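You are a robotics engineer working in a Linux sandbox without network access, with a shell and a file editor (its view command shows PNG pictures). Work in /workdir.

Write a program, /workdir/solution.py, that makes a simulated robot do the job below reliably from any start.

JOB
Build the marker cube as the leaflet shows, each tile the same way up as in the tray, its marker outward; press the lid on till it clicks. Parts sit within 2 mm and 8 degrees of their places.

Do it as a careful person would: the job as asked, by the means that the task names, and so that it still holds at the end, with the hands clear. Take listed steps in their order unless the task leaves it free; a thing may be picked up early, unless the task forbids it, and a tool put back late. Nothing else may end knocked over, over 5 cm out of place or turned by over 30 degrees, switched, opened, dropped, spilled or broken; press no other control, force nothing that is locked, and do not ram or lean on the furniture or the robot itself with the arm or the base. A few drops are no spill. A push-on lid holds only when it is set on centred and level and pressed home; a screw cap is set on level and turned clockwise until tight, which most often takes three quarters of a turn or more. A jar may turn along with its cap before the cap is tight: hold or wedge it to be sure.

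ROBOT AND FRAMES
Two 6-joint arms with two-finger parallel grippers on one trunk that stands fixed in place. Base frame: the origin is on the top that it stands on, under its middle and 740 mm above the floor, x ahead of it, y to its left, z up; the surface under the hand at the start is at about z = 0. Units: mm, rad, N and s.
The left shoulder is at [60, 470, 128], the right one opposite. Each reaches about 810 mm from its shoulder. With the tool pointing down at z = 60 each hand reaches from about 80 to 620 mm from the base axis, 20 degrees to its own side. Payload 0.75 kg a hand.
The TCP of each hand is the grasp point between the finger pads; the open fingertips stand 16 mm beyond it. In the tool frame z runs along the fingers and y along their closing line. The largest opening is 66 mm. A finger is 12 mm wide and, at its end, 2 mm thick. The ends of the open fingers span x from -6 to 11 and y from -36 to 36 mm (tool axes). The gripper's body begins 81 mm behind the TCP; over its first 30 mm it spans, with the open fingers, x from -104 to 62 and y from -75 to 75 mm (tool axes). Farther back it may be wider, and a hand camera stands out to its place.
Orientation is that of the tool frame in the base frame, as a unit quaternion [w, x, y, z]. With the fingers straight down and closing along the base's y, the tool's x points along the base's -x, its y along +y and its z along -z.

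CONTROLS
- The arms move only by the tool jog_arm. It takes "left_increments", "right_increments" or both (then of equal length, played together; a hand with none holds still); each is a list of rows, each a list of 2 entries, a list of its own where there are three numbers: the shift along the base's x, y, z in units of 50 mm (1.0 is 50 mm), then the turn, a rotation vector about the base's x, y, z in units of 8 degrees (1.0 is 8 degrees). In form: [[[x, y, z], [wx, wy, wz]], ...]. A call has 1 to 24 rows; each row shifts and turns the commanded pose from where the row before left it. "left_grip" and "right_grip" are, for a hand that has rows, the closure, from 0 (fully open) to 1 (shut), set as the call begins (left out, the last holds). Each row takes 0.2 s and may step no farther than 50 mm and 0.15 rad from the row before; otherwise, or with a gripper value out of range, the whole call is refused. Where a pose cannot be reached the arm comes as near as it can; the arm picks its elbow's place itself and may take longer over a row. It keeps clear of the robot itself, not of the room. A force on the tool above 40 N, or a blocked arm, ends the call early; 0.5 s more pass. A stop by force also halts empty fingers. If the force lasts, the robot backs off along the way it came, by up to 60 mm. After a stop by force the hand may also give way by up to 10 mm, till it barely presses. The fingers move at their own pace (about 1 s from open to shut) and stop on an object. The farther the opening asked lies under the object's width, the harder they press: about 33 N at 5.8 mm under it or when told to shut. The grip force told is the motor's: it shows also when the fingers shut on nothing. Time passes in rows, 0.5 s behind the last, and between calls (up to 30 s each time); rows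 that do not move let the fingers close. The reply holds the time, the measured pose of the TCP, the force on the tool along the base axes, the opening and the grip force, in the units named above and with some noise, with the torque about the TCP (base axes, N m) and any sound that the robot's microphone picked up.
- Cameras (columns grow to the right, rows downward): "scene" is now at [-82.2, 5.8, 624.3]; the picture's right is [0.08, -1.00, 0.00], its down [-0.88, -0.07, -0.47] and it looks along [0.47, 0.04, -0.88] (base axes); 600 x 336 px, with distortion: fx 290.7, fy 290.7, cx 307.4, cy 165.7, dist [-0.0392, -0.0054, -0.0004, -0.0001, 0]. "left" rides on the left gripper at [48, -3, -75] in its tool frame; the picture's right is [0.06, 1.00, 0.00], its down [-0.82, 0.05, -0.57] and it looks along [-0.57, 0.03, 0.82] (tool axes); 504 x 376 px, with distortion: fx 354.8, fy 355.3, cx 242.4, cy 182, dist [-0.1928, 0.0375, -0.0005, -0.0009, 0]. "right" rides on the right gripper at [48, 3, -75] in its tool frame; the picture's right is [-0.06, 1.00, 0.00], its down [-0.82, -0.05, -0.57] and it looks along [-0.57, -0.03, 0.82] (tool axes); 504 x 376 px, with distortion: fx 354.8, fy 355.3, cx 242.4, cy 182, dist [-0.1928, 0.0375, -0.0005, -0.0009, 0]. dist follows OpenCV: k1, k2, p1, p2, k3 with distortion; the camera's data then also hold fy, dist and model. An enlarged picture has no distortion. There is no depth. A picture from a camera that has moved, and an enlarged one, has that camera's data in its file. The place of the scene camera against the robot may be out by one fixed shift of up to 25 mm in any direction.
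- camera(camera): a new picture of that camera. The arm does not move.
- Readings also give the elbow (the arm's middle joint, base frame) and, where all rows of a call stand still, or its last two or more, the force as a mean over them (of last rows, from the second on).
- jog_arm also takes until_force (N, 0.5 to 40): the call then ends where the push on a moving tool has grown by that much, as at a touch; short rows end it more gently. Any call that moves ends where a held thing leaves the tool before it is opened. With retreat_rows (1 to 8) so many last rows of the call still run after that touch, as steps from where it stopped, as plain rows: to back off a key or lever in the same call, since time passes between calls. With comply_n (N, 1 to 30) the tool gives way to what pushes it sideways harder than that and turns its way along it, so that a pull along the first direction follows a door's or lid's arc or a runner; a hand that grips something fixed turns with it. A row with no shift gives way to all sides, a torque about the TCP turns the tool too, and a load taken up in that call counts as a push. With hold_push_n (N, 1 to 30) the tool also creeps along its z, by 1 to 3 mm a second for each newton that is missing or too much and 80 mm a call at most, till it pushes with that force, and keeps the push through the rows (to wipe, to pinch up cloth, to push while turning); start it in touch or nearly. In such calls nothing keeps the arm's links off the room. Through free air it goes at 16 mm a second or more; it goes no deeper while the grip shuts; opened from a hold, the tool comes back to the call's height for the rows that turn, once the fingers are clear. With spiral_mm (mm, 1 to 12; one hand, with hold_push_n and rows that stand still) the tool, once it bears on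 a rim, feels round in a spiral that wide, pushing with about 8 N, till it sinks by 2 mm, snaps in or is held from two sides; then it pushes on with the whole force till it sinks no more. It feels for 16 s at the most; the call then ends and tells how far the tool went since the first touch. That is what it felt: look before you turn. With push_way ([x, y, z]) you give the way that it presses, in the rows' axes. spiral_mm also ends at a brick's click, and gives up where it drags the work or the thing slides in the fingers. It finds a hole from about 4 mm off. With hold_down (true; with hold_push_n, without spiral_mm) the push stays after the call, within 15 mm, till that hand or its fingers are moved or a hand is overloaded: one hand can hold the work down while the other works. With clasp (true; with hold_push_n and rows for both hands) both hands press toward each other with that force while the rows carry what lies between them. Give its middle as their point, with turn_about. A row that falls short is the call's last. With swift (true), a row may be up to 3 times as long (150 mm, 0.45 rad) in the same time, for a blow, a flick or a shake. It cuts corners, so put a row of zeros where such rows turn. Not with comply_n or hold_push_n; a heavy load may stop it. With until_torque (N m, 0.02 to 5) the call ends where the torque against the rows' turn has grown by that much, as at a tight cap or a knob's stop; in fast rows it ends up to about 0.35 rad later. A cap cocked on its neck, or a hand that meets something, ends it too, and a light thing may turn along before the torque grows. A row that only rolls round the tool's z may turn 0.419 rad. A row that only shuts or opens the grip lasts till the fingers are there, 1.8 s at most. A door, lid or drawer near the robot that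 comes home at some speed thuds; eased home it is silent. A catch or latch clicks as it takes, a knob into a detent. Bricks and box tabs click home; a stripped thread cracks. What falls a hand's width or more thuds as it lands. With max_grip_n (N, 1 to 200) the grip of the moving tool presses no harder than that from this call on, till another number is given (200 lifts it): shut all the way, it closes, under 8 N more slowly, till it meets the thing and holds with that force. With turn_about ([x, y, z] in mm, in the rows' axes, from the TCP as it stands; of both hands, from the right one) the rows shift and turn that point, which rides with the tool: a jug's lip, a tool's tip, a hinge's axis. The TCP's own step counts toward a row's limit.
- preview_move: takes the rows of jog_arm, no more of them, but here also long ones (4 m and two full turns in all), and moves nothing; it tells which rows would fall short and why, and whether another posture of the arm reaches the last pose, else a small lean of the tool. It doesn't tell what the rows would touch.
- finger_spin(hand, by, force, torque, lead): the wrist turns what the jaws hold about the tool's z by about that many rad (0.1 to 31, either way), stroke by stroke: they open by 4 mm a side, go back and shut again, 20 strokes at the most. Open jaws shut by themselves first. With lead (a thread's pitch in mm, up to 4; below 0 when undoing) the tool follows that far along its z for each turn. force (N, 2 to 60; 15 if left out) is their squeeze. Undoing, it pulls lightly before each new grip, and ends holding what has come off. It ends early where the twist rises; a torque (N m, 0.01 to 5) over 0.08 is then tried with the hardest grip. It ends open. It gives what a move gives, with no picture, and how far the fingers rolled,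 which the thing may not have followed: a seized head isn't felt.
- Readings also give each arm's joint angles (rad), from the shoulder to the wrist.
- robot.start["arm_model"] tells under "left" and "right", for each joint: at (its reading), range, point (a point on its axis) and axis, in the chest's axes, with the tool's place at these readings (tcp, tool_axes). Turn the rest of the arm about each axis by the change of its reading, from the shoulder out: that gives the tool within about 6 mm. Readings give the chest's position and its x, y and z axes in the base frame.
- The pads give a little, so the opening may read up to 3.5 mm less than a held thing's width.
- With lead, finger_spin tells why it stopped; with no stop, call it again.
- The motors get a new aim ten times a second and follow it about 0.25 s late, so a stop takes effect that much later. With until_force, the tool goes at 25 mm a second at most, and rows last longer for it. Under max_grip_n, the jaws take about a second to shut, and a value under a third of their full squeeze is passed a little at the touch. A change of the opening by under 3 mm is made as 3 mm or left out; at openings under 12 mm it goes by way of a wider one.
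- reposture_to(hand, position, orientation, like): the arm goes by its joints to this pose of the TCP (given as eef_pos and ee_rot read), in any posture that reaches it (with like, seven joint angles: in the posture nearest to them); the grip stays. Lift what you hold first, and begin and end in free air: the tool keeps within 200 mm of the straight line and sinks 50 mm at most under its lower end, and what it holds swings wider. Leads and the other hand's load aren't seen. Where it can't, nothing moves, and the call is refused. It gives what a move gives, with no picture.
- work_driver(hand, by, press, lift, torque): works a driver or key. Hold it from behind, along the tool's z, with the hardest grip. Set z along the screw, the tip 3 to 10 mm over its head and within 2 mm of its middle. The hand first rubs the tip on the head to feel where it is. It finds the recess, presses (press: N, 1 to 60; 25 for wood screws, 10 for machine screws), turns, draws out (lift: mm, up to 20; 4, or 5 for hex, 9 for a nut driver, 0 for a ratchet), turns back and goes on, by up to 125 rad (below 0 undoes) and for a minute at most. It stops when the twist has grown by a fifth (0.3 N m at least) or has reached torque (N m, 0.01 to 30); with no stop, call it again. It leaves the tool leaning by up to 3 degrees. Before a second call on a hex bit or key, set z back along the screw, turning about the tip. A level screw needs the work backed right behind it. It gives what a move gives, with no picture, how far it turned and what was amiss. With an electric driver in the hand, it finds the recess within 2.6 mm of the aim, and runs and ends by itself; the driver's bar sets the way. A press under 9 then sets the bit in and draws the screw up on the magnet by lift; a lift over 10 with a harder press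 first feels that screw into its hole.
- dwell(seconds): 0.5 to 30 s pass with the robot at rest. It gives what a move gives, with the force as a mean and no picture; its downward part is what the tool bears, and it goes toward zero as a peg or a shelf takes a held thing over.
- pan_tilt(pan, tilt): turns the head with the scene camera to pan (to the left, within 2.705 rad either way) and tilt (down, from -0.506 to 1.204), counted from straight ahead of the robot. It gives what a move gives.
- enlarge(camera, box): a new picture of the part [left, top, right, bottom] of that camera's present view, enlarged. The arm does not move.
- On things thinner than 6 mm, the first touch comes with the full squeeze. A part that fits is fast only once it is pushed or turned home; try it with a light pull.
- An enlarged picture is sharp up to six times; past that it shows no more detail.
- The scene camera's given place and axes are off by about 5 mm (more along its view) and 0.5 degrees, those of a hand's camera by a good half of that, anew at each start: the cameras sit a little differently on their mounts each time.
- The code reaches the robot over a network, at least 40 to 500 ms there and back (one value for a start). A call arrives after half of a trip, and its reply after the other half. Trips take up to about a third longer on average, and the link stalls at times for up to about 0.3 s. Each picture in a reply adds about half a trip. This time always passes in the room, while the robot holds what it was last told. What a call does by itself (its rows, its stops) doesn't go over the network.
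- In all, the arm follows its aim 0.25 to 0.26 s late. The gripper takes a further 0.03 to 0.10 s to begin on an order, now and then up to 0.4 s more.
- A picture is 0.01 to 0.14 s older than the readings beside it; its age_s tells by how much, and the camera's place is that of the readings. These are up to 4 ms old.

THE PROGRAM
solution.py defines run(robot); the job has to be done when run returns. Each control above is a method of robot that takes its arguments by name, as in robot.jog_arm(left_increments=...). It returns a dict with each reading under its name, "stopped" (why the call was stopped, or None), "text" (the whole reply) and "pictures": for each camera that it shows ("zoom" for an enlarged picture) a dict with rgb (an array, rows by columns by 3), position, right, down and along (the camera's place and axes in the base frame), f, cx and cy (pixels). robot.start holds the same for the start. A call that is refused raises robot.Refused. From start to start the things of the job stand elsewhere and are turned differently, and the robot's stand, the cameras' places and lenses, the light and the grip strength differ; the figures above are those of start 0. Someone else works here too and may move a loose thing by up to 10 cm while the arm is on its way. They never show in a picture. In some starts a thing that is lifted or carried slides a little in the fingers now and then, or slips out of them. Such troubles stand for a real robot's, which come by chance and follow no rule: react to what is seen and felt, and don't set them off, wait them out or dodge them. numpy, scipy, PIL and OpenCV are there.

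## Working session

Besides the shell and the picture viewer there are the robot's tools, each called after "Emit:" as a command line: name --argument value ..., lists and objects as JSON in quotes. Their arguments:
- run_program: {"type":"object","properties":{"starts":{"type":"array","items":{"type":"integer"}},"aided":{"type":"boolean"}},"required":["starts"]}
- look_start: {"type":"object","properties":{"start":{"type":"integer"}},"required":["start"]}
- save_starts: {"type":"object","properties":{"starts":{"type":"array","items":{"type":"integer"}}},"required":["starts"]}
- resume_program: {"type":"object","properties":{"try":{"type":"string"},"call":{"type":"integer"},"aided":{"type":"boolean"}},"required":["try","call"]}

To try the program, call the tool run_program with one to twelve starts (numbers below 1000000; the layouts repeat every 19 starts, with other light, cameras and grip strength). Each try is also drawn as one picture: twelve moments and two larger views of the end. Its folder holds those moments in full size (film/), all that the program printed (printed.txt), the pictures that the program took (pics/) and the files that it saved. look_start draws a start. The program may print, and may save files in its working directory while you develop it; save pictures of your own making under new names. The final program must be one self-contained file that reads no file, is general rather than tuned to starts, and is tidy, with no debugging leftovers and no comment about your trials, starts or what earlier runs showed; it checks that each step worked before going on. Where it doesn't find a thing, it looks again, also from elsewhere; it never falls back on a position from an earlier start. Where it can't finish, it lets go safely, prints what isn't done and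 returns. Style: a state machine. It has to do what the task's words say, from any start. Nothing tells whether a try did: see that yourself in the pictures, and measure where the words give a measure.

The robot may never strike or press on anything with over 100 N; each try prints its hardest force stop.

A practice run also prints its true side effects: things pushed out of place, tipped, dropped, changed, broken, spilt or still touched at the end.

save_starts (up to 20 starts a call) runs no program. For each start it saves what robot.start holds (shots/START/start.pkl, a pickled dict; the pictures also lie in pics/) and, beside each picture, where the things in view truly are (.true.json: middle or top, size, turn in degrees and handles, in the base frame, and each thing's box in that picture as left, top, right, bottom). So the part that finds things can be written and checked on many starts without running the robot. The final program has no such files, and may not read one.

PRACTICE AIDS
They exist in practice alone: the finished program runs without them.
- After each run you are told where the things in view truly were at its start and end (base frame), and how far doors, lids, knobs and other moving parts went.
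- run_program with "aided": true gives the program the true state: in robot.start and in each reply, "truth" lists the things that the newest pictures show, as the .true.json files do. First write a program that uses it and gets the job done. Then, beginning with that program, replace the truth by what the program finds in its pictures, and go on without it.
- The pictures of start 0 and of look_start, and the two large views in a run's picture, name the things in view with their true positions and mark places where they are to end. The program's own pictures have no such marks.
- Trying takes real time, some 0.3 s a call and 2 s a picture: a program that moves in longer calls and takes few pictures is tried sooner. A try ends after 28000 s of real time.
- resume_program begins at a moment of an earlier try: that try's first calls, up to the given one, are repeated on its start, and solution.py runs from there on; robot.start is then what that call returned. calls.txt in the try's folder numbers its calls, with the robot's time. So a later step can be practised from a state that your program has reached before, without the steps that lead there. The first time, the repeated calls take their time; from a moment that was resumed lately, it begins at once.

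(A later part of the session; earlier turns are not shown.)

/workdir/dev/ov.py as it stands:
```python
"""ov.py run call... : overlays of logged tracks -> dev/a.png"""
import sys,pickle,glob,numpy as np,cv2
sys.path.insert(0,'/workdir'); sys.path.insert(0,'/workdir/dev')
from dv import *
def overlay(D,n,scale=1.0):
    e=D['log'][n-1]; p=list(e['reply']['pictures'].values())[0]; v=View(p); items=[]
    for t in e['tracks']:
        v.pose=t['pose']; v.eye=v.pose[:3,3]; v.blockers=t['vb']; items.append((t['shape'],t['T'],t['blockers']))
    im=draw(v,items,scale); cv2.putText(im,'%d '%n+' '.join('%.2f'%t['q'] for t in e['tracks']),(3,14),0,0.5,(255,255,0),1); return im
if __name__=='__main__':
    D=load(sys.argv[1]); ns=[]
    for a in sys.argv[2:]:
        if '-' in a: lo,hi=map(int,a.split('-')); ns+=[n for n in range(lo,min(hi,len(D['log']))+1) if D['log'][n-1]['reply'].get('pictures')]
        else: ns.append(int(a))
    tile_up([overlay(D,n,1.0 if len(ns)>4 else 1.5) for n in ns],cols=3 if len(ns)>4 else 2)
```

```bash
cd /workdir; cat src/25_vision.py; cat dev/trace.py dev/rs.py dev/stop.py dev/mk.sh dev/brief.py
```

```text
# ---------------------------------------------------------------------------------------------
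# Pictures
# ---------------------------------------------------------------------------------------------

class View:
    """One picture with its camera. Blockers are (shape, pose) pairs that hide parts of it."""

    def __init__(self, picture, camera=None, blockers=()):
        self.rgb = picture["rgb"]
        self.size = np.array(self.rgb.shape[1::-1])
        axes = nearest_rotation([picture["right"], picture["down"], picture["along"]])
        self.pose = pose(axes, picture["position"]) if camera is None else camera
        self.eye = self.pose[:3, 3]
        self.focal = np.array([picture["f"], picture.get("fy", picture["f"])], float)
        self.middle = np.array([picture["cx"], picture["cy"]], float)
        self.distortion = np.array(picture.get("dist", np.zeros(5)), float)
        self.blockers = list(blockers)
        self.gradients = {}

    def project(self, points):
        local = (np.asarray(points, float) - self.eye) @ self.pose[:3, :3]
        x, y = np.moveaxis(local[..., :2] / np.maximum(local[..., 2:], 1e-3), -1, 0)
        k1, k2, p1, p2, _ = self.distortion
        r2 = np.minimum(x * x + y * y, 2.0)
        gain = 1 + k1 * r2 + k2 * r2 * r2
        return np.stack([x * gain + 2 * p1 * x * y + p2 * (r2 + 2 * x * x),
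                         y * gain + p1 * (r2 + 2 * y * y) + 2 * p2 * x * y], -1) * self.focal + self.middle

    def ray(self, pixel):
        pixels = (np.asarray(pixel, float).reshape(-1, 1, 2) - self.middle) / self.focal
        xy = cv2.undistortPointsIter(pixels, np.eye(3), self.distortion, None, None, (3, 20, 1e-8))[:, 0]
        return unit(np.c_[xy, np.ones(len(xy))] @ self.pose[:3, :3].T).reshape(*np.shape(pixel)[:-1], 3)

    def at_height(self, pixel, z):
        ray = self.ray(pixel)
        return self.eye + ray * (z - self.eye[2]) / np.minimum(ray[..., 2:], -1e-3)

    def scale(self, point):
        """Pixels to the millimetre at a point."""
        return self.focal[0] / np.linalg.norm(point - self.eye)

    def sees(self, points, blockers=(), margin=0.7):
        pixels = self.project(points)
        clear = ((pixels > 2) & (pixels < self.size - 3)).all(axis=1)
        for shape, T in self.blockers + list(blockers):
            clear &= ~hidden(apply(inverse(T), points), apply(inverse(T), self.eye), shape.solids, margin)
        return clear

    def colours(self, points):
        pixels = self.project(points).astype(np.float32)[None]
        return cv2.remap(self.rgb, pixels[..., 0], pixels[..., 1], cv2.INTER_LINEAR)[0]

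    def gradient(self, blur):
        if blur not in self.gradients:
            image = cv2.GaussianBlur(self.rgb.astype(np.float32) * (blur * 1.25 / 16), (0, 0), blur)
            self.gradients[blur] = [cv2.Sobel(image, -1, dx, 1 - dx, ksize=1) for dx in (1, 0)]
        return self.gradients[blur]

    def edges(self, shape, T, blockers=()):
        """The shape's edge samples in this picture: rows, pixels and outward normals."""
        rows = shape.edges(apply(inverse(T), self.eye))
        world = moved(rows, T)
        pixels = self.project(world[:, :3])
        along, outward = (self.project(world[:, :3] + 0.1 * world[:, i:i + 3]) - pixels for i in (3, 6))
        normals = unit(along[:, ::-1] * [-1, 1])
        normals[(normals * outward).sum(axis=1) < 0] *= -1
        keep = np.linalg.norm(along, axis=1) > 0.02 * self.scale(T[:3, 3])
        keep &= self.sees(world[:, :3], blockers)
        return rows[keep], pixels[keep], normals[keep]

    def nearest_edges(self, pixels, normals, steps, reach):
        """How far along each normal the picture has a matching edge, and how strong that is (0 to 1)."""
        offsets = np.arange(-np.ceil(reach), np.ceil(reach) + 0.01, 0.5)
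        probe = (pixels[:, None] + offsets[None, :, None] * normals[:, None]).astype(np.float32)
        gx, gy = (cv2.remap(g, probe[..., 0], probe[..., 1], cv2.INTER_CUBIC)
                  for g in self.gradient(1.0 if reach < 7 else 1.5))
        nx, ny = normals[:, 0, None, None], normals[:, 1, None, None]
        across, along = gx * nx + gy * ny, gy * nx - gx * ny
        known = steps.any(axis=1)[:, None]
        strength = np.where(known, -(across * steps[:, None]).sum(axis=2), np.linalg.norm(across, axis=2))
        slant = np.where(known, abs((along * steps[:, None]).sum(axis=2)), np.linalg.norm(along, axis=2))
        middle = strength[:, 1:-1]
        peak = (middle >= strength[:, :-2]) & (middle > strength[:, 2:]) & (middle > np.maximum(0.35, 1.5 * slant[:, 1:-1]))
        score = peak * np.minimum(middle, 2.0) * np.exp(-0.5 * (offsets[1:-1] / (0.6 * reach)) ** 2)
        best, found = score.argmax(axis=1) + 1, score.max(axis=1) > 0
        before, top, after = (strength[np.arange(len(best)), best + i] for i in (-1, 0, 1))
        offset = offsets[best] + 0.25 * (before - after) / np.minimum(before - 2 * top + after, -1e-9)
        return found * offset, found * np.minimum(top / 2, 1)


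def fit(view, shape, guess, spread, reach, blockers=()):
    """Refines a pose on the picture's edges, starting up to reach (mm) off.

    The spread (mm, degrees) says how far the guess may be wrong. Returns the pose and the share of
    the shape's edge samples that lie on an edge of the picture.
    """
    prior = np.diag(1 / np.r_[np.broadcast_to(spread[0], 3), np.radians(np.broadcast_to(spread[1], 3))] ** 2)
    scale = view.scale(apply(guess, shape.centre))
    close = max(1.0, 0.2 * scale)
    T = guess
    for span in np.geomspace(max(reach * scale, 2 * close), 2 * close, 6):
        rows, pixels, normals = view.edges(shape, T, blockers)
        if len(rows) < 15:
            return guess, 0.0
        offsets, strengths = view.nearest_edges(pixels, normals, rows[:, 9:], span)
        targets = pixels + offsets[:, None] * normals
        arms = rows[:, :3] - shape.centre
        for round_ in range(4):
            pixels = view.project(apply(T, rows[:, :3]))
            misses = ((targets - pixels) * normals).sum(axis=1)
            slope = np.stack([((view.project(apply(T, rows[:, :3] + 1e-3 * axis)) - pixels) * normals).sum(axis=1)
                              for axis in np.eye(3)], axis=1) * 1e3
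            jacobian = np.hstack([slope, np.cross(arms, slope)])
            width = max(0.7 * close, 0.6 * span / (1 + round_))
            weights = strengths / (1 + (misses / width) ** 2) ** 2 / width ** 2
            back = about(-shape.centre, inverse(T) @ guess)
            step = np.linalg.solve(jacobian.T @ (jacobian * weights[:, None]) + prior,
                                   jacobian.T @ (weights * misses) + prior @ np.r_[back[:3, 3], rotation_vector(back)])
            T = T @ about(shape.centre, pose(rotation(step[3:]), step[:3]))
    return T, float(((strengths > 0) & (abs(misses) < close)).mean())


def slide(view, T, point, pixels):
    """The pose swung about the camera, so that a point of it moves by so many pixels."""
    at = view.project(apply(T, point))
    return about(view.eye, swing(view.ray(at), view.ray(at + pixels))) @ T


def search(view, shape, guesses, reach, blockers=()):
    """Slides each guess over the picture by up to reach (mm) till it lies best on edges; the best come first."""
    scale = view.scale(apply(guesses[0], shape.centre))
    shrink = min(1.0, 1.8 / scale)
    reach = int(reach * scale * shrink) + 1
    image = cv2.resize(view.rgb.astype(np.float32), None, fx=shrink, fy=shrink, interpolation=cv2.INTER_AREA)
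    gx, gy = (cv2.Sobel(cv2.GaussianBlur(image, (0, 0), 1.0), -1, dx, 1 - dx, ksize=1) for dx in (1, 0))

    @functools.cache
    def response(direction, step):
        c, s = np.cos(direction * np.pi / 12), np.sin(direction * np.pi / 12)
        across, along = gx * c + gy * s, gy * c - gx * s
        if any(step):
            margin = -across @ step - abs(along @ step)
        else:
            margin = np.linalg.norm(across, axis=2) - np.linalg.norm(along, axis=2)
        return np.pad(np.tanh(np.maximum(margin, 0) / 14), reach + 1, constant_values=0.15)

    found = []
    for T in guesses:
        rows, pixels, normals = view.edges(shape, T, blockers)
        directions = np.round(np.arctan2(normals[:, 1], normals[:, 0]) * 12 / np.pi).astype(int)
        directions %= np.where(rows[:, 9:].any(axis=1), 24, 12)
        votes = np.zeros((2 * reach + 1, 2 * reach + 1))
        for (u, v), direction, step in zip(((pixels + 0.5) * shrink).astype(int) + 1, directions, rows[:, 9:]):
            votes += response(direction, tuple(step))[v:v + 2 * reach + 1, u:u + 2 * reach + 1]
        row, column = np.unravel_index(votes.argmax(), votes.shape)
        slid = slide(view, T, shape.centre, (np.array([column, row]) - reach) / shrink)
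        found.append((votes[row, column] / (len(pixels) + 20), shift(*apply(slid, shape.centre) - apply(T, shape.centre)) @ T))
    return [T for _, T in sorted(found, key=lambda item: -item[0])]


def track(view, shape, guess, reach, degrees, blockers=(), axis=UP):
    """Finds a shape within reach (mm) of a guess, turned by some degrees, most likely about the axis.

    Returns its pose and the quality of the fit.
    """
    sight = unit(apply(guess, shape.centre) - view.eye)
    depths = np.arange(-int(min(reach, 15) / 4), int(min(reach, 15) / 4) + 1) * 4
    angles = np.radians(np.arange(-int(degrees / 4), int(degrees / 4) + 1) * 4)
    guesses = [shift(*sight * depth) @ about(apply(guess, shape.centre), pose(rotation(angle * axis))) @ guess
               for depth in depths for angle in angles]
    fits = []
    for T in search(view, shape, guesses, reach, blockers)[:4]:
        T = fit(view, shape, T, (4, min(degrees, 4)), 1.6, blockers)[0]
        fits.append(fit(view, shape, T, (4, min(degrees, 4)), 0.7, blockers))
        if fits[-1][1] > 0.85:
            break
    return max(fits, key=lambda item: item[1])


class Colour:
    """A range of hues (degrees) with a least saturation."""

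    def __init__(self, hue, tolerance, saturation):
        self.hue, self.tolerance, self.saturation = hue, tolerance, saturation

    def matches(self, rgb, strictness=1):
        hsv = cv2.cvtColor(rgb.reshape(1, -1, 3).astype(np.float32) / 255, cv2.COLOR_RGB2HSV).reshape(rgb.shape)
        off = abs((hsv[..., 0] - self.hue + 180) % 360 - 180)
        return (off * strictness < self.tolerance) & (hsv[..., 1] > self.saturation) & (hsv[..., 2] > 0.1)


def patches(mask, least_area):
    """The convex outlines of the connected patches of a mask."""
    mask = cv2.morphologyEx(mask.astype(np.uint8), cv2.MORPH_CLOSE, np.ones((3, 3), np.uint8))
    contours = cv2.findContours(mask, cv2.RETR_EXTERNAL, cv2.CHAIN_APPROX_SIMPLE)[0]
    hulls = [cv2.convexHull(contour).astype(np.float32) for contour in contours]
    return [hull for hull in hulls if cv2.contourArea(hull) > least_area]


def centroid(hull):
    moments = cv2.moments(hull)
    return np.array([moments["m10"], moments["m01"]]) / max(moments["m00"], 1e-6)


def lay_on_patch(view, corners, T, patch):
    """Moves a pose level over the table till its outline covers a patch; returns it and the overlap."""
    def outline():
        return cv2.convexHull(view.project(apply(T, corners)).astype(np.float32))

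    height = apply(T, corners)[:, 2].mean()
    target = view.at_height(centroid(patch), height)
    T = shift(*(target - apply(T, corners).mean(axis=0))) @ T
    T = shift(*(target - view.at_height(centroid(outline()), height))) @ T
    common = cv2.intersectConvexConvex(outline(), patch)[0]
    return T, common / (cv2.contourArea(outline()) + cv2.contourArea(patch) - common)


def read_marker(view, plate, T):
    """The marker's 5 by 5 cells (True where white), or None where the picture shows no marker."""
    cells = plate.cells()
    if not plate.faces(apply(inverse(T), view.eye)):
        return None
    shades = view.colours(apply(T, cells)).min(axis=1).reshape(9, 9).astype(float)
    ring = np.maximum(*abs(np.mgrid[-4:5, -4:5]))
    seen = view.sees(apply(T, cells)).reshape(9, 9)
    if not seen[ring <= 2].all():
        return None
    white, black = np.percentile(shades[(ring == 4) & seen], 60), np.median(shades[(ring == 3) & seen])
    bright = shades > 0.45 * white + 0.55 * black
    if white < 1.6 * black + 15 or bright[(ring == 3) & seen].mean() > 0.15:
        return None
    return bright[2:7, 2:7]


# ---- dev trace ----
import pickle, time, sys
np.set_printoptions(suppress=True,precision=2,linewidth=220)
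LOG=[]; JOB=[None]
_print=print; _TF=[]
def print(*a,**k):
    if not _TF: _TF.append(open('trace.txt','w'))
    _print(*a,**k,file=_TF[0],flush=True)
    if sys._getframe(1).f_code.co_name in('run','finish','experiment') or 'RESUME' in globals(): _print(*a,**k)
_call=Link.call
def _traced(self,control,**k):
    r=_call(self,control,**k)
    LOG.append(dict(name=control,args=k,reply=r,last={a:b for a,b in self.readings.items() if a!='pictures'},tracks=[]))
    extra=[l for l in r['text'].split('\n') if not l.startswith(('left','right','chest','head','clock','taken','every row'))and 'times; it has' not in l or 'reach,' in l or 'short' in l]
    if r.get('stopped') or extra: print('   [%d %s]'%(len(LOG),control),r.get('stopped'),str(extra)[:400])
    return r
Link.call=_traced
class _P(pickle.Pickler):
    def persistent_id(self,o):
        if type(o).__name__ in('Ring','Plate','Frame','Fingers','Block','Cube'):
            if type(o).__name__=='Frame': return ('Frame',None)
            for part in ALLP:
                if part.shape is o: return ('part',part.name)
            return (type(o).__name__,dict(o.__dict__))
ALLP=[]
_steps=leaflet_steps
def leaflet_steps():
    ALLP[:]=_steps(); return list(ALLP)
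def save_log(robot):
    with open('log.pkl','wb') as f: _P(f).dump(dict(start=robot.start,log=LOG,snaps=SNAPS))
def desc(T): return '%s yaw %.1f tilt %s'%(T[:3,3].round(2),yaw_of(T),np.degrees(np.cross(UP,T[:3,2]))[:2].round(1))
_track=track
def track(view,shape,guess,reach,degrees,blockers=(),axis=UP):
    T,q=_track(view,shape,guess,reach,degrees,blockers,axis)
    LOG[-1]['tracks'].append(dict(shape=shape,T=T,q=q,guess=guess,reach=reach,degrees=degrees,blockers=list(blockers),axis=axis,pose=view.pose,vb=view.blockers,by=sys._getframe(1).f_code.co_name))
    by=sys._getframe(1).f_code.co_name
    if by in('approach','<genexpr>') or by in('track_load','track_frame') and q<0.7: print('      %d %s %s q %.2f %s'%(len(LOG),sys._getframe(1).f_code.co_name,type(shape).__name__,q,desc(T)))
    return T,q
_fit=fit
def fit(view,shape,guess,spread,reach,blockers=()):
    T,q=_fit(view,shape,guess,spread,reach,blockers)
    if sys._getframe(1).f_code.co_name=='<genexpr>' and sys._getframe(2).f_code.co_name=='find_in_frame':
        LOG[-1]['tracks'].append(dict(shape=shape,T=T,q=q,guess=guess,reach=reach,degrees=0,blockers=list(blockers),pose=view.pose,vb=view.blockers,by='inspect'))
        print('      %d INSPECTED q %.2f colour %.2f %s'%(len(LOG),q,JOB[0].part.shows_colour(view,apply(T,JOB[0].part.top())),desc(inverse(JOB[0].frame@JOB[0].place)@T)))
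    return T,q
SNAPS={}
def _plain(o,top=False):
    if isinstance(o,Link): return ('@link',)
    if isinstance(o,Part): return ('@part',o.name)
    if isinstance(o,State): return ('@state',o.name)
    if isinstance(o,Hand) and not top: return ('@hand',o.side)
    if isinstance(o,np.ndarray): return ('@img',o.shape) if o.ndim==3 and o.dtype==np.uint8 else o.copy()
    if isinstance(o,dict): return {k:({} if k=='gradients' else _plain(v)) for k,v in o.items()}
    if isinstance(o,(list,tuple)): return type(o)(_plain(v) for v in o)
    if hasattr(o,'__dict__') and type(o).__name__ in globals(): return ('@obj',type(o).__name__,_plain(o.__dict__))
    return o
def _snapshot(job): return dict(job=_plain(job.__dict__),hands=[_plain(h.__dict__) for h in job.hands],readings=_plain({k:v for k,v in job.link.readings.items() if k!='pictures'}))
def restore(robot,snap):
    link=Link(robot); parts={p.name:p for p in leaflet_steps()}; hands={s:object.__new__(Hand) for s in('left','right')}
    if 'left_eef_pos' not in robot.start: link.readings=snap['readings']
    def back(o):
        if isinstance(o,tuple) and o and isinstance(o[0],str) and o[0][:1]=='@':
            if o[0]=='@obj':
                x=object.__new__(globals()[o[1]]); x.__dict__.update(back(o[2])); return x
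            return {'@link':lambda:link,'@part':lambda:parts[o[1]],'@state':lambda:State[o[1]],'@hand':lambda:hands[o[1]],'@img':lambda:np.zeros(o[1],np.uint8)}[o[0]]()
        if isinstance(o,dict): return {k:back(v) for k,v in o.items()}
        if isinstance(o,(list,tuple)): return type(o)(back(v) for v in o)
        return o
    for h in snap['hands']: hands[h['side']].__dict__.update(back(h))
    job=object.__new__(Job); job.__dict__.update(back(snap['job']))
    for k,v in DEFAULTS.items(): job.__dict__.setdefault(k,v)
    LOG.extend(dict(name='skipped',args={},reply={},tracks=[]) for _ in range(snap['n']))
    return job
DEFAULTS=dict(leaflet=[],others=[],missed=[],presses=0)
def _wrap(name):
    f=getattr(Job,name)
    def g(self,*a,**k):
        JOB[0]=self
        if name.upper() in State.__members__: SNAPS[len(LOG)]=dict(_snapshot(self),n=len(LOG)); print('%d %s %s t=%.0f'%(len(LOG),name.upper(),self.to_do[0].name if self.to_do else '',self.link.readings['clock']))
        r=f(self,*a,**k)
        if name=='measure': print('   %d in frame'%len(LOG),desc(inverse(self.place)@r),'z %.2f'%r[2,3],'F',self.hand.read('wrist_force'),'tip',apply(self.grasp_pose,Fingers.TIP))
        if name=='plan' and self.source is not None: print('   plan',self.hand.side,'source',desc(self.source),'tool yaw %.0f'%yaw_of(self.source@self.grasp_pose@DOWN),'tip',apply(self.grasp_pose,Fingers.TIP),'place yaw %.0f'%yaw_of(self.overview@self.place@self.grasp_pose@DOWN))
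        return r
    setattr(Job,name,g)
for _n in [s.name.lower() for s in State if s is not State.DONE]+['measure','plan']:
    if hasattr(Job,_n): _wrap(_n)
_settle=Arm.settle
def _s(self,goal,point,*a,**k):
    n=len(LOG); _settle(self,goal,point,*a,**k); print('   settle',len(LOG)-n,'left',apply(self.tool,point)-apply(goal,point))
Arm.settle=_s
_send=Arm.send
def _sd(self,commands,*a,**k):
    _send(self,commands,*a,**k); LOG[-1]['cmd']=self.command-self.misreading
Arm.send=_sd
def _show(name):
    f=globals()[name]
    def g(*a,**k):
        n=len(LOG[-1]['tracks']); r=f(*a,**k); qs=[round(t['q'],2) for t in LOG[-1]['tracks'][n:]]
        if name=='recognise' or r[1]>0.5: print('      %d %s'%(len(LOG),name),qs,None if r is None else desc(r[0] if isinstance(r,tuple) else r))
        return r
    globals()[name]=g
_show('recognise'); _show('best_frame')
_run=run
def run(robot):
    try:
        if 'RESUME' in globals():
            import base64,zlib
            job=restore(robot,pickle.loads(zlib.decompress(base64.b64decode(RESUME))))
            globals().get('experiment',Job.run)(job)
        else: _run(robot)
    finally: save_log(robot)
"""rs.py RUN CALL [experiment]: builds solution.py that resumes from the snapshot at that call"""
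import sys,os,base64,zlib
sys.path.insert(0,'/workdir/dev')
from dv import *
D=load(sys.argv[1]); n=int(sys.argv[2]); snap=D['snaps'][n]
os.system('/workdir/dev/mk.sh '+' '.join(sys.argv[3:]))
open('/workdir/solution.py','a').write('\nRESUME=%r\n'%base64.b64encode(zlib.compress(pickle.dumps(snap))).decode())
print('resume at',n,snap['job']['state'],snap['job']['to_do'][:1])


def experiment(job):
    n=len(job.fitted)
    while job.state is not State.DONE and len(job.fitted)==n:
        try: job.state=getattr(job,job.state.name.lower())()
        except Setback as s:
            print('SETBACK',s); job.setbacks+=1; job.state=State.RECOVER if job.setbacks<4 else State.FINISH
#!/bin/bash
cd /workdir; cat src/*.py dev/trace.py ${1:+dev/$1.py} > solution.py; python -c "import solution"
"""brief.py RUNPREFIX: condensed printed.txt"""
import sys,glob,re,os
for d in sorted(glob.glob('/workdir/runs/%s*'%sys.argv[1]),key=lambda p:int(p.split('start')[-1])):
    print('=====',d.split('/')[-1]); prev=0
    for l in open(d+'/trace.txt' if os.path.exists(d+'/trace.txt') else d+'/printed.txt'):
        l=l.rstrip()
        if 'preview_move' in l: prev+=1; continue
        m=re.search(r'settle (\d+)',l)
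        keep=re.match(r'[a-zA-Z]',l) or l.startswith('   [') or ' track_' in l or 'RECOVER' in l or (m and int(m.group(1))>6) or 'Traceback' in l
        if l.startswith('   plan'): keep=len(sys.argv)>2 or prev; l='   plan(%d refused) '%prev+re.sub(r'tilt \[.*?\]','',l[8:]); prev=0
        if 'SURVEY' in l and len(sys.argv)>2: keep=True
        m=re.search(r'INSPECTED q (\S+) colour (\S+) \[(.*?)\]',l)
        if m:
            e=[float(v) for v in m.group(3).split()]; keep=float(m.group(1))<0.8 or float(m.group(2))<0.9 or max(abs(e[0]),abs(e[1]))>1.2 or e[2]>1.5
        if keep: print(l[:170])
```

```bash
cd /workdir; grep -v preview_move runs/022_start43/trace.txt | sed -n '/SURVEY orange/,$p' | head -70
```

```text
177 SURVEY orange tile t=235
      181 best_frame [0.74] [182.21  69.87   6.69] yaw -87.5 tilt [-1.  -0.1]
      182 recognise [0.95, 0.93, 0.92, 0.9, 0.91] [ 110.02 -109.64   10.11] yaw -90.6 tilt [-0.5 -0.3]
   plan right source [ 112.15 -110.79    4.  ] yaw -90.6 tilt [-0.5 -0.3] tool yaw -1 tip [ 0.  0. 27.] place yaw -87
183 APPROACH orange tile t=243
      185 recognise [0.92] [ 109.16 -101.5     3.73] yaw -90.6 tilt [0.  0.2]
      187 approach Plate q 0.99 [ 109.32 -101.4     4.61] yaw -90.5 tilt [ 0.1 -0.2]
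187 GRASP orange tile t=251
   settle 1 left [ 0.16 -1.04 -0.29]
191 CARRY orange tile t=258
carry: a pose was beyond the joints' limits
191 RECOVER orange tile t=258
192 SURVEY orange tile t=259
      195 best_frame [0.74] [182.21  69.84   6.72] yaw -87.5 tilt [-1.  -0.1]
   plan right source [ 109.32 -101.4     4.61] yaw -90.5 tilt [ 0.1 -0.2] tool yaw -0 tip [ 1.04  0.17 26.71] place yaw -87
196 CARRY orange tile t=263
carry: a pose was beyond the joints' limits
196 RECOVER orange tile t=263
197 SURVEY orange tile t=267
      198 best_frame [0.74] [182.15  69.83   6.81] yaw -87.4 tilt [-1.1 -0.1]
   plan right source [ 109.32 -101.4     4.61] yaw -90.5 tilt [ 0.1 -0.2] tool yaw -0 tip [ 1.04  0.17 26.71] place yaw -87
199 CARRY orange tile t=267
carry: a pose was beyond the joints' limits
199 RECOVER orange tile t=267
200 SURVEY orange tile t=270
      201 best_frame [0.74] [182.17  69.82   6.75] yaw -87.4 tilt [-1.1 -0.1]
   plan right source [ 109.32 -101.4     4.61] yaw -90.5 tilt [ 0.1 -0.2] tool yaw -0 tip [ 1.04  0.17 26.71] place yaw -87
202 CARRY orange tile t=270
carry: a pose was beyond the joints' limits
202 RECOVER orange tile t=270
203 SURVEY orange tile t=274
      204 best_frame [0.74] [182.13  69.84   6.85] yaw -87.5 tilt [-1.  -0.1]
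   plan right source [ 109.32 -101.4     4.61] yaw -90.5 tilt [ 0.1 -0.2] tool yaw -0 tip [ 1.04  0.17 26.71] place yaw -87
205 CARRY orange tile t=274
carry: a pose was beyond the joints' limits
205 RECOVER orange tile t=274
206 SURVEY orange tile t=277
      207 best_frame [0.74] [182.26  69.87   6.6 ] yaw -87.5 tilt [-1.  -0.1]
   plan right source [ 109.32 -101.4     4.61] yaw -90.5 tilt [ 0.1 -0.2] tool yaw -0 tip [ 1.04  0.17 26.71] place yaw -87
208 CARRY orange tile t=277
carry: a pose was beyond the joints' limits
208 RECOVER orange tile t=277
209 SURVEY orange tile t=281
      212 best_frame [0.74] [181.99  69.78   7.16] yaw -87.5 tilt [-1.  -0.1]
   plan right source [ 109.32 -101.4     4.61] yaw -90.5 tilt [ 0.1 -0.2] tool yaw -0 tip [ 1.04  0.17 26.71] place yaw -87
213 CARRY orange tile t=283
carry: a pose was beyond the joints' limits
213 RECOVER orange tile t=283
214 SURVEY orange tile t=287
      215 best_frame [0.73] [182.05  69.81   7.02] yaw -87.5 tilt [-1.  -0.1]
   plan right source [ 109.32 -101.4     4.61] yaw -90.5 tilt [ 0.1 -0.2] tool yaw -0 tip [ 1.04  0.17 26.71] place yaw -87
216 CARRY orange tile t=287
carry: a pose was beyond the joints' limits
216 FINISH orange tile t=287
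not fitted: orange tile, lid
```

```bash
cd /workdir; python dev/brief.py 022
```

```text
===== 022_start37
      33 INSPECTED q 0.91 colour 0.88 [ 0.06 -0.06 -0.61] yaw 0.0 tilt [-0.3 -0.5]
   settle 8 left [0.09 0.13 3.02]
   settle 11 left [0.36 0.51 4.06]
approach: the lid is not where it was
231 RECOVER lid t=299
   [263 jog_arm] None ['heard: snap']
the cube is built
===== 022_start38
      33 INSPECTED q 0.89 colour 0.88 [ 0.08  0.02 -0.29] yaw 0.0 tilt [-1.2 -0.8]
      100 INSPECTED q 0.91 colour 0.83 [-0.   -0.03  0.24] yaw 0.0 tilt [-0.3 -0.7]
      183 track_frame Cube q 0.68 [153.14 -27.6   -0.82] yaw -120.4 tilt [0.  0.5]
      204 track_frame Cube q 0.69 [153.76 -27.83  -1.02] yaw -120.3 tilt [-0.1  0.1]
      207 track_frame Cube q 0.68 [154.   -28.04  -1.25] yaw -120.3 tilt [-0.   0.1]
   [249 jog_arm] None ['heard: snap']
the cube is built
===== 022_start39
      40 INSPECTED q 0.89 colour 0.88 [ 0.04 -0.02 -0.22] yaw 0.0 tilt [-0.4 -0.3]
      93 INSPECTED q 0.87 colour 0.75 [-0.02 -0.04  0.26] yaw 0.0 tilt [-0.  -0.8]
      181 INSPECTED q 1.00 colour 0.00 [0.08 0.17 0.89] yaw -0.1 tilt [ 0.2 -0.1]
      181 INSPECTED q 1.00 colour 0.00 [0.08 0.17 0.89] yaw -0.1 tilt [ 0.2 -0.1]
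      181 INSPECTED q 1.00 colour 0.00 [0.08 0.17 0.89] yaw -0.1 tilt [ 0.2 -0.1]
      181 INSPECTED q 0.30 colour 0.11 [ 0.09 -0.6  10.96] yaw -0.0 tilt [-1.8 -0.1]
      181 INSPECTED q 0.25 colour 0.00 [-0.01  0.05 12.65] yaw -0.3 tilt [0.  0.2]
      181 INSPECTED q 0.26 colour 0.22 [ 0.02  0.22 14.99] yaw -0.3 tilt [0.6 0.1]
      181 INSPECTED q 0.14 colour 0.11 [ 0.06 -0.03 18.63] yaw -0.4 tilt [-0.1 -0.1]
      181 INSPECTED q 0.21 colour 0.11 [-0.06  0.56 22.84] yaw 0.1 tilt [1.5 0.2]
      181 INSPECTED q 0.22 colour 0.00 [-0.11  0.63 22.56] yaw 0.1 tilt [1.5 0.2]
      181 INSPECTED q 0.16 colour 0.11 [ 0.1  -0.14 24.38] yaw 0.0 tilt [-0.3 -0.2]
      181 INSPECTED q 0.16 colour 0.00 [ 0.19  0.33 33.19] yaw -0.1 tilt [ 0.8 -0.8]
      181 INSPECTED q 0.16 colour 0.00 [ 0.23 -0.32 35.54] yaw -0.2 tilt [-1.  -0.7]
      181 INSPECTED q 0.22 colour 0.00 [ 0.29 -0.57 36.48] yaw -0.2 tilt [-1.6 -0.8]
      181 INSPECTED q 0.24 colour 0.00 [ 0.26 -0.81 37.34] yaw -0.1 tilt [-2.  -0.8]
      181 INSPECTED q 0.18 colour 0.00 [-0.19  0.18 42.15] yaw 0.0 tilt [0.4 0.3]
inspect: the yellow tile sits askew
181 RECOVER yellow tile t=309
   [203 jog_arm] None ['the left upper arm leant on something, up to 13 N']
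   [206 jog_arm] None ['the left upper arm leant on something, up to 22 N']
      221 INSPECTED q 1.00 colour 0.00 [0.08 0.17 1.01] yaw -0.1 tilt [ 0.2 -0. ]
      221 INSPECTED q 1.00 colour 0.00 [0.06 0.17 0.99] yaw -0.1 tilt [0.2 0. ]
      221 INSPECTED q 1.00 colour 0.00 [0.06 0.17 1.  ] yaw -0.1 tilt [0.2 0. ]
      221 INSPECTED q 0.31 colour 0.00 [ 0.11 -0.6  11.07] yaw -0.0 tilt [-1.8 -0.2]
      221 INSPECTED q 0.25 colour 0.00 [-0.01  0.03 12.93] yaw -0.4 tilt [-0.   0.2]
      221 INSPECTED q 0.24 colour 0.00 [ 0.01  0.03 12.97] yaw -0.5 tilt [-0.   0.1]
      221 INSPECTED q 0.19 colour 0.22 [ 0.21 -0.21 16.54] yaw 0.3 tilt [-0.6 -0.5]
      221 INSPECTED q 0.24 colour 0.22 [-0.01  0.22 23.78] yaw 0.0 tilt [0.6 0. ]
      221 INSPECTED q 0.23 colour 0.22 [ 0.14  0.25 23.74] yaw -0.1 tilt [ 0.6 -0.3]
      221 INSPECTED q 0.23 colour 0.22 [ 0.01  0.26 23.72] yaw -0.0 tilt [ 0.6 -0. ]
      221 INSPECTED q 0.16 colour 0.00 [ 0.08  0.58 31.99] yaw -0.1 tilt [ 1.5 -0.2]
      221 INSPECTED q 0.15 colour 0.00 [-0.08 -0.05 34.52] yaw 0.1 tilt [-0.2  0.3]
      221 INSPECTED q 0.15 colour 0.00 [-0.21 -0.5  36.35] yaw 0.1 tilt [-1.3  0.7]
      221 INSPECTED q 0.19 colour 0.00 [ 0.17  0.16 42.08] yaw -0.1 tilt [ 0.4 -0.3]
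      221 INSPECTED q 0.19 colour 0.00 [ 0.17  0.15 42.1 ] yaw -0.1 tilt [ 0.4 -0.3]
inspect: the yellow tile is not at its place
221 RECOVER yellow tile t=376
   [247 jog_arm] None ['the left upper arm leant on something, up to 12 N']
   [250 jog_arm] None ['the left upper arm leant on something, up to 24 N']
      265 INSPECTED q 1.00 colour 0.00 [0.04 0.15 1.13] yaw -0.1 tilt [0.2 0. ]
      265 INSPECTED q 1.00 colour 0.00 [0.06 0.14 1.18] yaw -0.1 tilt [ 0.2 -0. ]
      265 INSPECTED q 1.00 colour 0.00 [0.06 0.14 1.19] yaw -0.1 tilt [ 0.2 -0. ]
      265 INSPECTED q 0.29 colour 1.00 [ 0.01 -0.02  7.78] yaw -0.4 tilt [-0.2  0.1]
      265 INSPECTED q 0.24 colour 0.00 [ 0.01  0.01 13.17] yaw -0.2 tilt [-0.1  0.1]
      265 INSPECTED q 0.26 colour 0.00 [-0.02  0.37 14.46] yaw -0.3 tilt [1.  0.2]
      265 INSPECTED q 0.25 colour 0.00 [ 0.09  0.45 14.61] yaw -0.0 tilt [ 1.2 -0.1]
      265 INSPECTED q 0.24 colour 0.33 [ 0.16 -0.12 24.74] yaw -0.2 tilt [-0.5 -0.4]
      265 INSPECTED q 0.24 colour 0.22 [ 0.16 -0.15 24.94] yaw -0.2 tilt [-0.5 -0.3]
      265 INSPECTED q 0.24 colour 0.22 [ 0.16 -0.18 25.13] yaw -0.2 tilt [-0.5 -0.3]
      265 INSPECTED q 0.15 colour 0.11 [ 0.18  0.33 32.74] yaw -0.1 tilt [ 0.8 -0.6]
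      265 INSPECTED q 0.14 colour 0.00 [ 0.27  0.19 33.41] yaw -0.1 tilt [ 0.4 -0.8]
      265 INSPECTED q 0.16 colour 0.11 [ 0.36 -0.25 35.42] yaw -0.2 tilt [-0.7 -0.9]
      265 INSPECTED q 0.22 colour 0.00 [ 0.03  0.4  40.97] yaw -0.1 tilt [ 0.9 -0.4]
      265 INSPECTED q 0.22 colour 0.00 [ 0.04  0.41 40.92] yaw -0.1 tilt [ 0.8 -0.4]
inspect: the yellow tile is not at its place
265 RECOVER yellow tile t=447
   [292 jog_arm] None ['the left upper arm leant on something, up to 24 N']
   [295 jog_arm] None ['the left upper arm leant on something, up to 26 N']
      310 INSPECTED q 1.00 colour 0.00 [0.1  0.18 0.98] yaw -0.1 tilt [ 0.3 -0.1]
      310 INSPECTED q 1.00 colour 0.00 [0.1  0.18 0.98] yaw -0.1 tilt [ 0.3 -0.1]
      310 INSPECTED q 1.00 colour 0.00 [0.1  0.18 0.98] yaw -0.1 tilt [ 0.3 -0.1]
      310 INSPECTED q 0.30 colour 0.11 [ 0.1  -0.62 10.97] yaw 0.1 tilt [-1.9 -0.1]
      310 INSPECTED q 0.24 colour 0.00 [ 0.1   0.03 12.79] yaw -0.3 tilt [-0.  -0.2]
      310 INSPECTED q 0.21 colour 0.11 [ 0.13  0.23 15.08] yaw -0.0 tilt [ 0.6 -0.3]
      310 INSPECTED q 0.22 colour 0.11 [ 0.13  0.21 15.16] yaw 0.1 tilt [ 0.6 -0.2]
      310 INSPECTED q 0.21 colour 0.11 [-0.09  0.5  22.95] yaw 0.0 tilt [1.4 0.2]
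      310 INSPECTED q 0.22 colour 0.11 [-0.12  0.56 22.71] yaw 0.0 tilt [1.4 0.2]
      310 INSPECTED q 0.16 colour 0.11 [ 0.12 -0.22 24.55] yaw 0.0 tilt [-0.5 -0.3]
      310 INSPECTED q 0.16 colour 0.00 [ 0.18  0.18 33.66] yaw -0.2 tilt [ 0.4 -0.7]
      310 INSPECTED q 0.15 colour 0.00 [ 0.08 -0.31 35.44] yaw -0.0 tilt [-1.  -0.4]
      310 INSPECTED q 0.20 colour 0.00 [-0.04 -0.66 36.76] yaw 0.1 tilt [-1.8 -0. ]
      310 INSPECTED q 0.21 colour 0.00 [-0.17 -0.89 37.6 ] yaw 0.1 tilt [-2.3  0.3]
      310 INSPECTED q 0.18 colour 0.00 [-0.29  0.04 42.46] yaw 0.1 tilt [0.  0.6]
inspect: the yellow tile is not at its place
310 RECOVER yellow tile t=518
   [335 jog_arm] None ['the left upper arm leant on something, up to 16 N']
   [338 jog_arm] None ['the left upper arm leant on something, up to 20 N']
      353 INSPECTED q 1.00 colour 0.56 [0.09 0.18 0.95] yaw -0.0 tilt [ 0.2 -0.1]
      382 track_frame Cube q 0.69 [144.23 -22.18  -3.6 ] yaw -71.9 tilt [0.1 0.2]
      405 track_frame Cube q 0.62 [151.8  -24.59   1.76] yaw -71.0 tilt [0.4 0.4]
   settle 9 left [ 0.09 -0.05  3.5 ]
      416 track_frame Cube q 0.66 [151.92 -24.37   2.41] yaw -71.3 tilt [0.3 0.2]
      418 track_frame Cube q 0.67 [152.23 -24.59   2.17] yaw -71.4 tilt [0.3 0.2]
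      421 track_frame Cube q 0.67 [152.21 -24.17   1.95] yaw -71.2 tilt [0.4 0.2]
   [425 jog_arm] None ['heard: snap']
      429 track_frame Cube q 0.70 [152.38 -25.14   1.75] yaw -71.2 tilt [0.3 0.3]
      429 INSPECTED q 1.00 colour 0.75 [-0.04  0.29 -0.62] yaw -0.9 tilt [-0.  -0.1]
the cube is built
===== 022_start40
   settle 8 left [-0.17 -0.47  4.42]
      42 INSPECTED q 0.81 colour 0.88 [ 0.06  0.02 -0.4 ] yaw 0.0 tilt [-0.3 -0.8]
approach: the rubber damper is not where it was
51 RECOVER rubber damper t=64
      109 INSPECTED q 0.75 colour 0.88 [ 0.02  0.04 -0.15] yaw 0.0 tilt [-0.6 -1.1]
   [254 jog_arm] None ['heard: snap']
the cube is built
===== 022_start41
      36 INSPECTED q 0.84 colour 0.88 [ 0.09 -0.04  0.06] yaw -0.0 tilt [-0.8  0.6]
      84 INSPECTED q 0.81 colour 0.79 [ 0.02 -0.08 -0.05] yaw -0.0 tilt [ 0.9 -1. ]
   settle 7 left [0.27 0.76 4.74]
   settle 9 left [-0.08  0.63  3.61]
   [245 jog_arm] None ['heard: snap']
the cube is built
===== 022_start42
carry: the frame is not where it was
22 RECOVER brass ballast t=38
      216 track_frame Cube q 0.67 [ 89.99 -25.2   -3.93] yaw -92.4 tilt [ 0.1 -0.1]
      248 INSPECTED q 0.99 colour 1.00 [ 0.2  -0.17  1.9 ] yaw -0.5 tilt [-0.1 -0.1]
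   [252 jog_arm] None ['heard: snap']
the cube is built
===== 022_start43
      32 INSPECTED q 0.78 colour 0.88 [ 0.06 -0.04 -0.14] yaw -0.0 tilt [ 0.2 -0.2]
   settle 11 left [-0.29 -0.06  1.72]
carry: a pose was beyond the joints' limits
191 RECOVER orange tile t=258
carry: a pose was beyond the joints' limits
196 RECOVER orange tile t=263
carry: a pose was beyond the joints' limits
199 RECOVER orange tile t=267
carry: a pose was beyond the joints' limits
202 RECOVER orange tile t=270
carry: a pose was beyond the joints' limits
205 RECOVER orange tile t=274
carry: a pose was beyond the joints' limits
208 RECOVER orange tile t=277
carry: a pose was beyond the joints' limits
213 RECOVER orange tile t=283
carry: a pose was beyond the joints' limits
not fitted: orange tile, lid
===== 022_start44
      33 INSPECTED q 0.72 colour 0.88 [ 0.06 -0.03 -0.36] yaw -0.0 tilt [ 0.3 -0.3]
      86 INSPECTED q 0.91 colour 0.88 [ 0.01 -0.02 -0.27] yaw 0.0 tilt [-0.3 -1.2]
   settle 7 left [-0.33  0.64  3.59]
   [233 jog_arm] None ['heard: snap']
the cube is built
===== 022_start45
      33 INSPECTED q 0.84 colour 0.88 [ 0.1   0.03 -0.14] yaw 0.0 tilt [-1. -1.]
      85 INSPECTED q 0.92 colour 0.88 [-0.    0.02 -0.04] yaw 0.0 tilt [-0.2 -1.1]
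   settle 9 left [0.23 1.21 4.44]
      231 track_frame Cube q 0.69 [161.01 -33.35  -2.17] yaw -113.4 tilt [-0.3 -0.8]
   [249 jog_arm] None ['heard: snap']
      253 INSPECTED q 0.66 colour 1.00 [-0.28 -0.25 -1.06] yaw -0.1 tilt [-0.3 -0.6]
      253 INSPECTED q 0.69 colour 1.00 [-0.28 -0.28 -1.05] yaw -0.1 tilt [-0.2 -0.5]
      253 INSPECTED q 0.69 colour 1.00 [-0.28 -0.29 -1.04] yaw -0.1 tilt [-0.2 -0.5]
the cube is built
===== 022_start46
      91 INSPECTED q 0.88 colour 0.83 [-0.   -0.03  0.11] yaw -0.0 tilt [ 0.6 -1. ]
      247 INSPECTED q 0.99 colour 1.00 [-0.59  0.33  2.16] yaw 0.1 tilt [-0.5 -0.4]
   [252 jog_arm] None ['heard: snap']
      256 INSPECTED q 0.56 colour 1.00 [ 0.08  0.05 -0.7 ] yaw -0.0 tilt [-0.4 -2.4]
      256 INSPECTED q 0.56 colour 1.00 [-0.2   0.44  0.8 ] yaw -0.6 tilt [-1.1  0.8]
      256 INSPECTED q 0.56 colour 1.00 [-0.24  0.44  0.81] yaw -0.6 tilt [-1.1  0.7]
the cube is built
===== 022_start47
   settle 12 left [ 1.08 -0.5   4.22]
   settle 12 left [ 0.54 -1.24  4.07]
      246 INSPECTED q 1.00 colour 1.00 [-0.32 -0.29  2.9 ] yaw -0.5 tilt [-0.3 -0.3]
   [250 jog_arm] None ['heard: snap']
      254 INSPECTED q 1.00 colour 1.00 [-0.33  0.01  1.63] yaw -0.5 tilt [-0.4 -0.2]
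the cube is built
===== 022_start48
      39 INSPECTED q 0.84 colour 0.88 [ 0.11 -0.04 -0.23] yaw 0.0 tilt [-0.  -0.9]
   settle 12 left [-1.38 -0.41  1.09]
      213 track_frame Cube q 0.67 [194.1  -31.07  -1.13] yaw -118.9 tilt [-0.1 -0.2]
   [243 jog_arm] None ['heard: snap']
the cube is built
```

```bash
cd /workdir; sed -n '178,225p' runs/022_start39/calls.txt | cut -c1-220; cd dev; python ov.py ../runs/022_start39 181-181; cat dv.py | head -60
```

```text
178 305.2 s enlarge
179 307.4 s jog_arm
180 309.0 s jog_arm
181 309.4 s enlarge
182 312.9 s jog_arm
183 314.5 s jog_arm
184 320.3 s jog_arm
185 322.3 s jog_arm
186 323.6 s reposture_to
187 324.0 s enlarge
188 326.1 s enlarge
189 328.2 s pan_tilt
190 328.7 s camera
191 329.4 s enlarge
192 331.8 s pan_tilt
193 332.3 s camera
194 332.9 s enlarge
195 333.6 s enlarge
196 334.3 s enlarge
197 336.4 s pan_tilt
198 336.9 s camera
199 337.6 s enlarge
200 338.3 s enlarge
201 338.9 s enlarge
202 339.7 s preview_move
203 343.6 s jog_arm
204 344.0 s camera
205 344.7 s preview_move
206 348.5 s jog_arm
207 349.1 s camera
208 349.8 s enlarge
209 352.6 s jog_arm
210 353.8 s reposture_to
211 354.4 s preview_move
212 358.2 s jog_arm
213 358.6 s camera
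214 359.4 s preview_move
215 363.1 s jog_arm
216 363.8 s camera
217 366.6 s jog_arm
218 367.9 s reposture_to
219 373.7 s jog_arm
220 375.7 s jog_arm
221 376.2 s enlarge
222 379.8 s jog_arm
223 381.4 s jog_arm
224 387.2 s jog_arm
225 389.1 s jog_arm
import sys,pickle,time,glob,json,os
import numpy as np,cv2
np.set_printoptions(suppress=True,precision=2,linewidth=220)
for f in sorted(glob.glob('/workdir/src/*.py')): exec(compile(open(f).read(),f,'exec'),globals())
from PIL import Image
class _U(pickle.Unpickler):
    def persistent_load(self,p):
        if p[0]=='Frame': return FRAME
        if p[0]=='part': return PARTS[p[1]].shape
        o=object.__new__(globals()[p[0]]); o.__dict__.update(p[1]); return o
PARTS={p.name:p for p in leaflet_steps()}
def load(run):
    D=_U(open(sorted(glob.glob(f'/workdir/runs/{run}*/log.pkl'))[0] if '/' not in run else run+'/log.pkl','rb')).load()
    return D if isinstance(D,dict) else dict(log=D,start=None)
def toolT(r,h):
    w,x,y,z=r[h+'_ee_rot']; return pose(Rotation.from_quat([x,y,z,w]).as_matrix(),r[h+'_eef_pos'])
def draw(view,items,scale=1.5,im=None,gamma=1):
    rgb=view.rgb if gamma==1 else (255*(view.rgb/255.)**gamma).astype(np.uint8)
    if im is None: im=cv2.resize(rgb,None,fx=scale,fy=scale,interpolation=cv2.INTER_CUBIC)
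    for it in items:
        shape,T=it[:2]; rows,px,n=view.edges(shape,T,it[2] if len(it)>2 else ())
        if len(rows)==0: continue
        c=max(1,0.2*view.scale(apply(T,shape.centre)))
        off,w=view.nearest_edges(px,n,rows[:,9:],3*c)
        for u,r,ww in zip(px,off,w):
            col=(0,255,0) if ww>0 and abs(r)<c else (255,0,255) if ww>0 else (0,200,255)
            cv2.circle(im,tuple(((u+0.5)*scale*16-8).astype(int)),20,col,-1,cv2.LINE_AA,4)
    return im
def tile_up(ims,out='/workdir/dev/a.png',cols=3):
    w=max(i.shape[1] for i in ims);h=max(i.shape[0] for i in ims)
    M=Image.new('RGB',(w*cols,h*((len(ims)+cols-1)//cols)))
    for i,im in enumerate(ims): M.paste(Image.fromarray(im),(w*(i%cols),h*(i//cols)))
    M.save(out)
def desc(T): return '%s yaw %.1f tilt %s'%(T[:3,3].round(2),yaw_of(T),np.degrees(np.cross(UP,T[:3,2]))[:2].round(2))
def truth_of(start,name):
    return [a for a in json.load(open(f'/workdir/shots/{start%19}/pics/000_scene.true.json'))['things'] if name in a['name']][0]
def calibrate(make,x0,items,sig,iters=4,reach=4):
    """items: (view,T,blockers). Joint fit of shape parameters and poses (sample sets must keep their order)."""
    x=np.array(x0,float); items=[list(i) for i in items]
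    for it in range(iters):
        H=np.diag(1/np.square(np.array(sig,float)))*0.25; g=H@(np.array(x0)-x); allr=[]
        for I in items:
            v,T,bl=I; sh=make(x); T,q=fit(v,sh,T,(10,10),0.8,bl); I[1]=T
            rows,px,n=v.edges(sh,T,bl); off,w=v.nearest_edges(px,n,rows[:,9:],reach)
            Jp=[]
            for e in np.eye(len(x)):
                r2=make(x+e*0.01).edges(apply(inverse(T),v.eye))
                d=np.linalg.norm(r2[None,:,:3]-rows[:,None,:3],axis=2)+np.linalg.norm(r2[None,:,3:6]-rows[:,None,3:6],axis=2); k=d.argmin(1)
                Jp.append(((v.project(apply(T,r2[k,:3]))-px)*n).sum(1)*100*(d.min(1)<0.1))
            sl=np.stack([((v.project(apply(T,rows[:,:3]+1e-3*a))-px)*n).sum(1) for a in np.eye(3)],1)*1e3
            Jq=np.hstack([sl,np.cross(rows[:,:3]-sh.centre,sl)]); Jp=np.array(Jp).T
            ww=w/(1+(off/(reach/2/(1+it*.5)))**2)**2
            A=Jq.T@(Jq*ww[:,None])+np.diag([1e-4]*3+[1]*3); B=Jq.T@(Jp*ww[:,None]); Ai=np.linalg.inv(A)
            H=H+Jp.T@(Jp*ww[:,None])-B.T@Ai@B; g=g+Jp.T@(ww*off)-B.T@Ai@(Jq.T@(ww*off)); allr+=list(abs(off[w>0]))
        x=x+np.linalg.solve(H,g)
    print('params',x.round(3),'sd',(0.5*np.sqrt(np.diag(np.linalg.inv(H)))).round(2),'median res px %.2f'%np.median(allr))
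    return x,items
```

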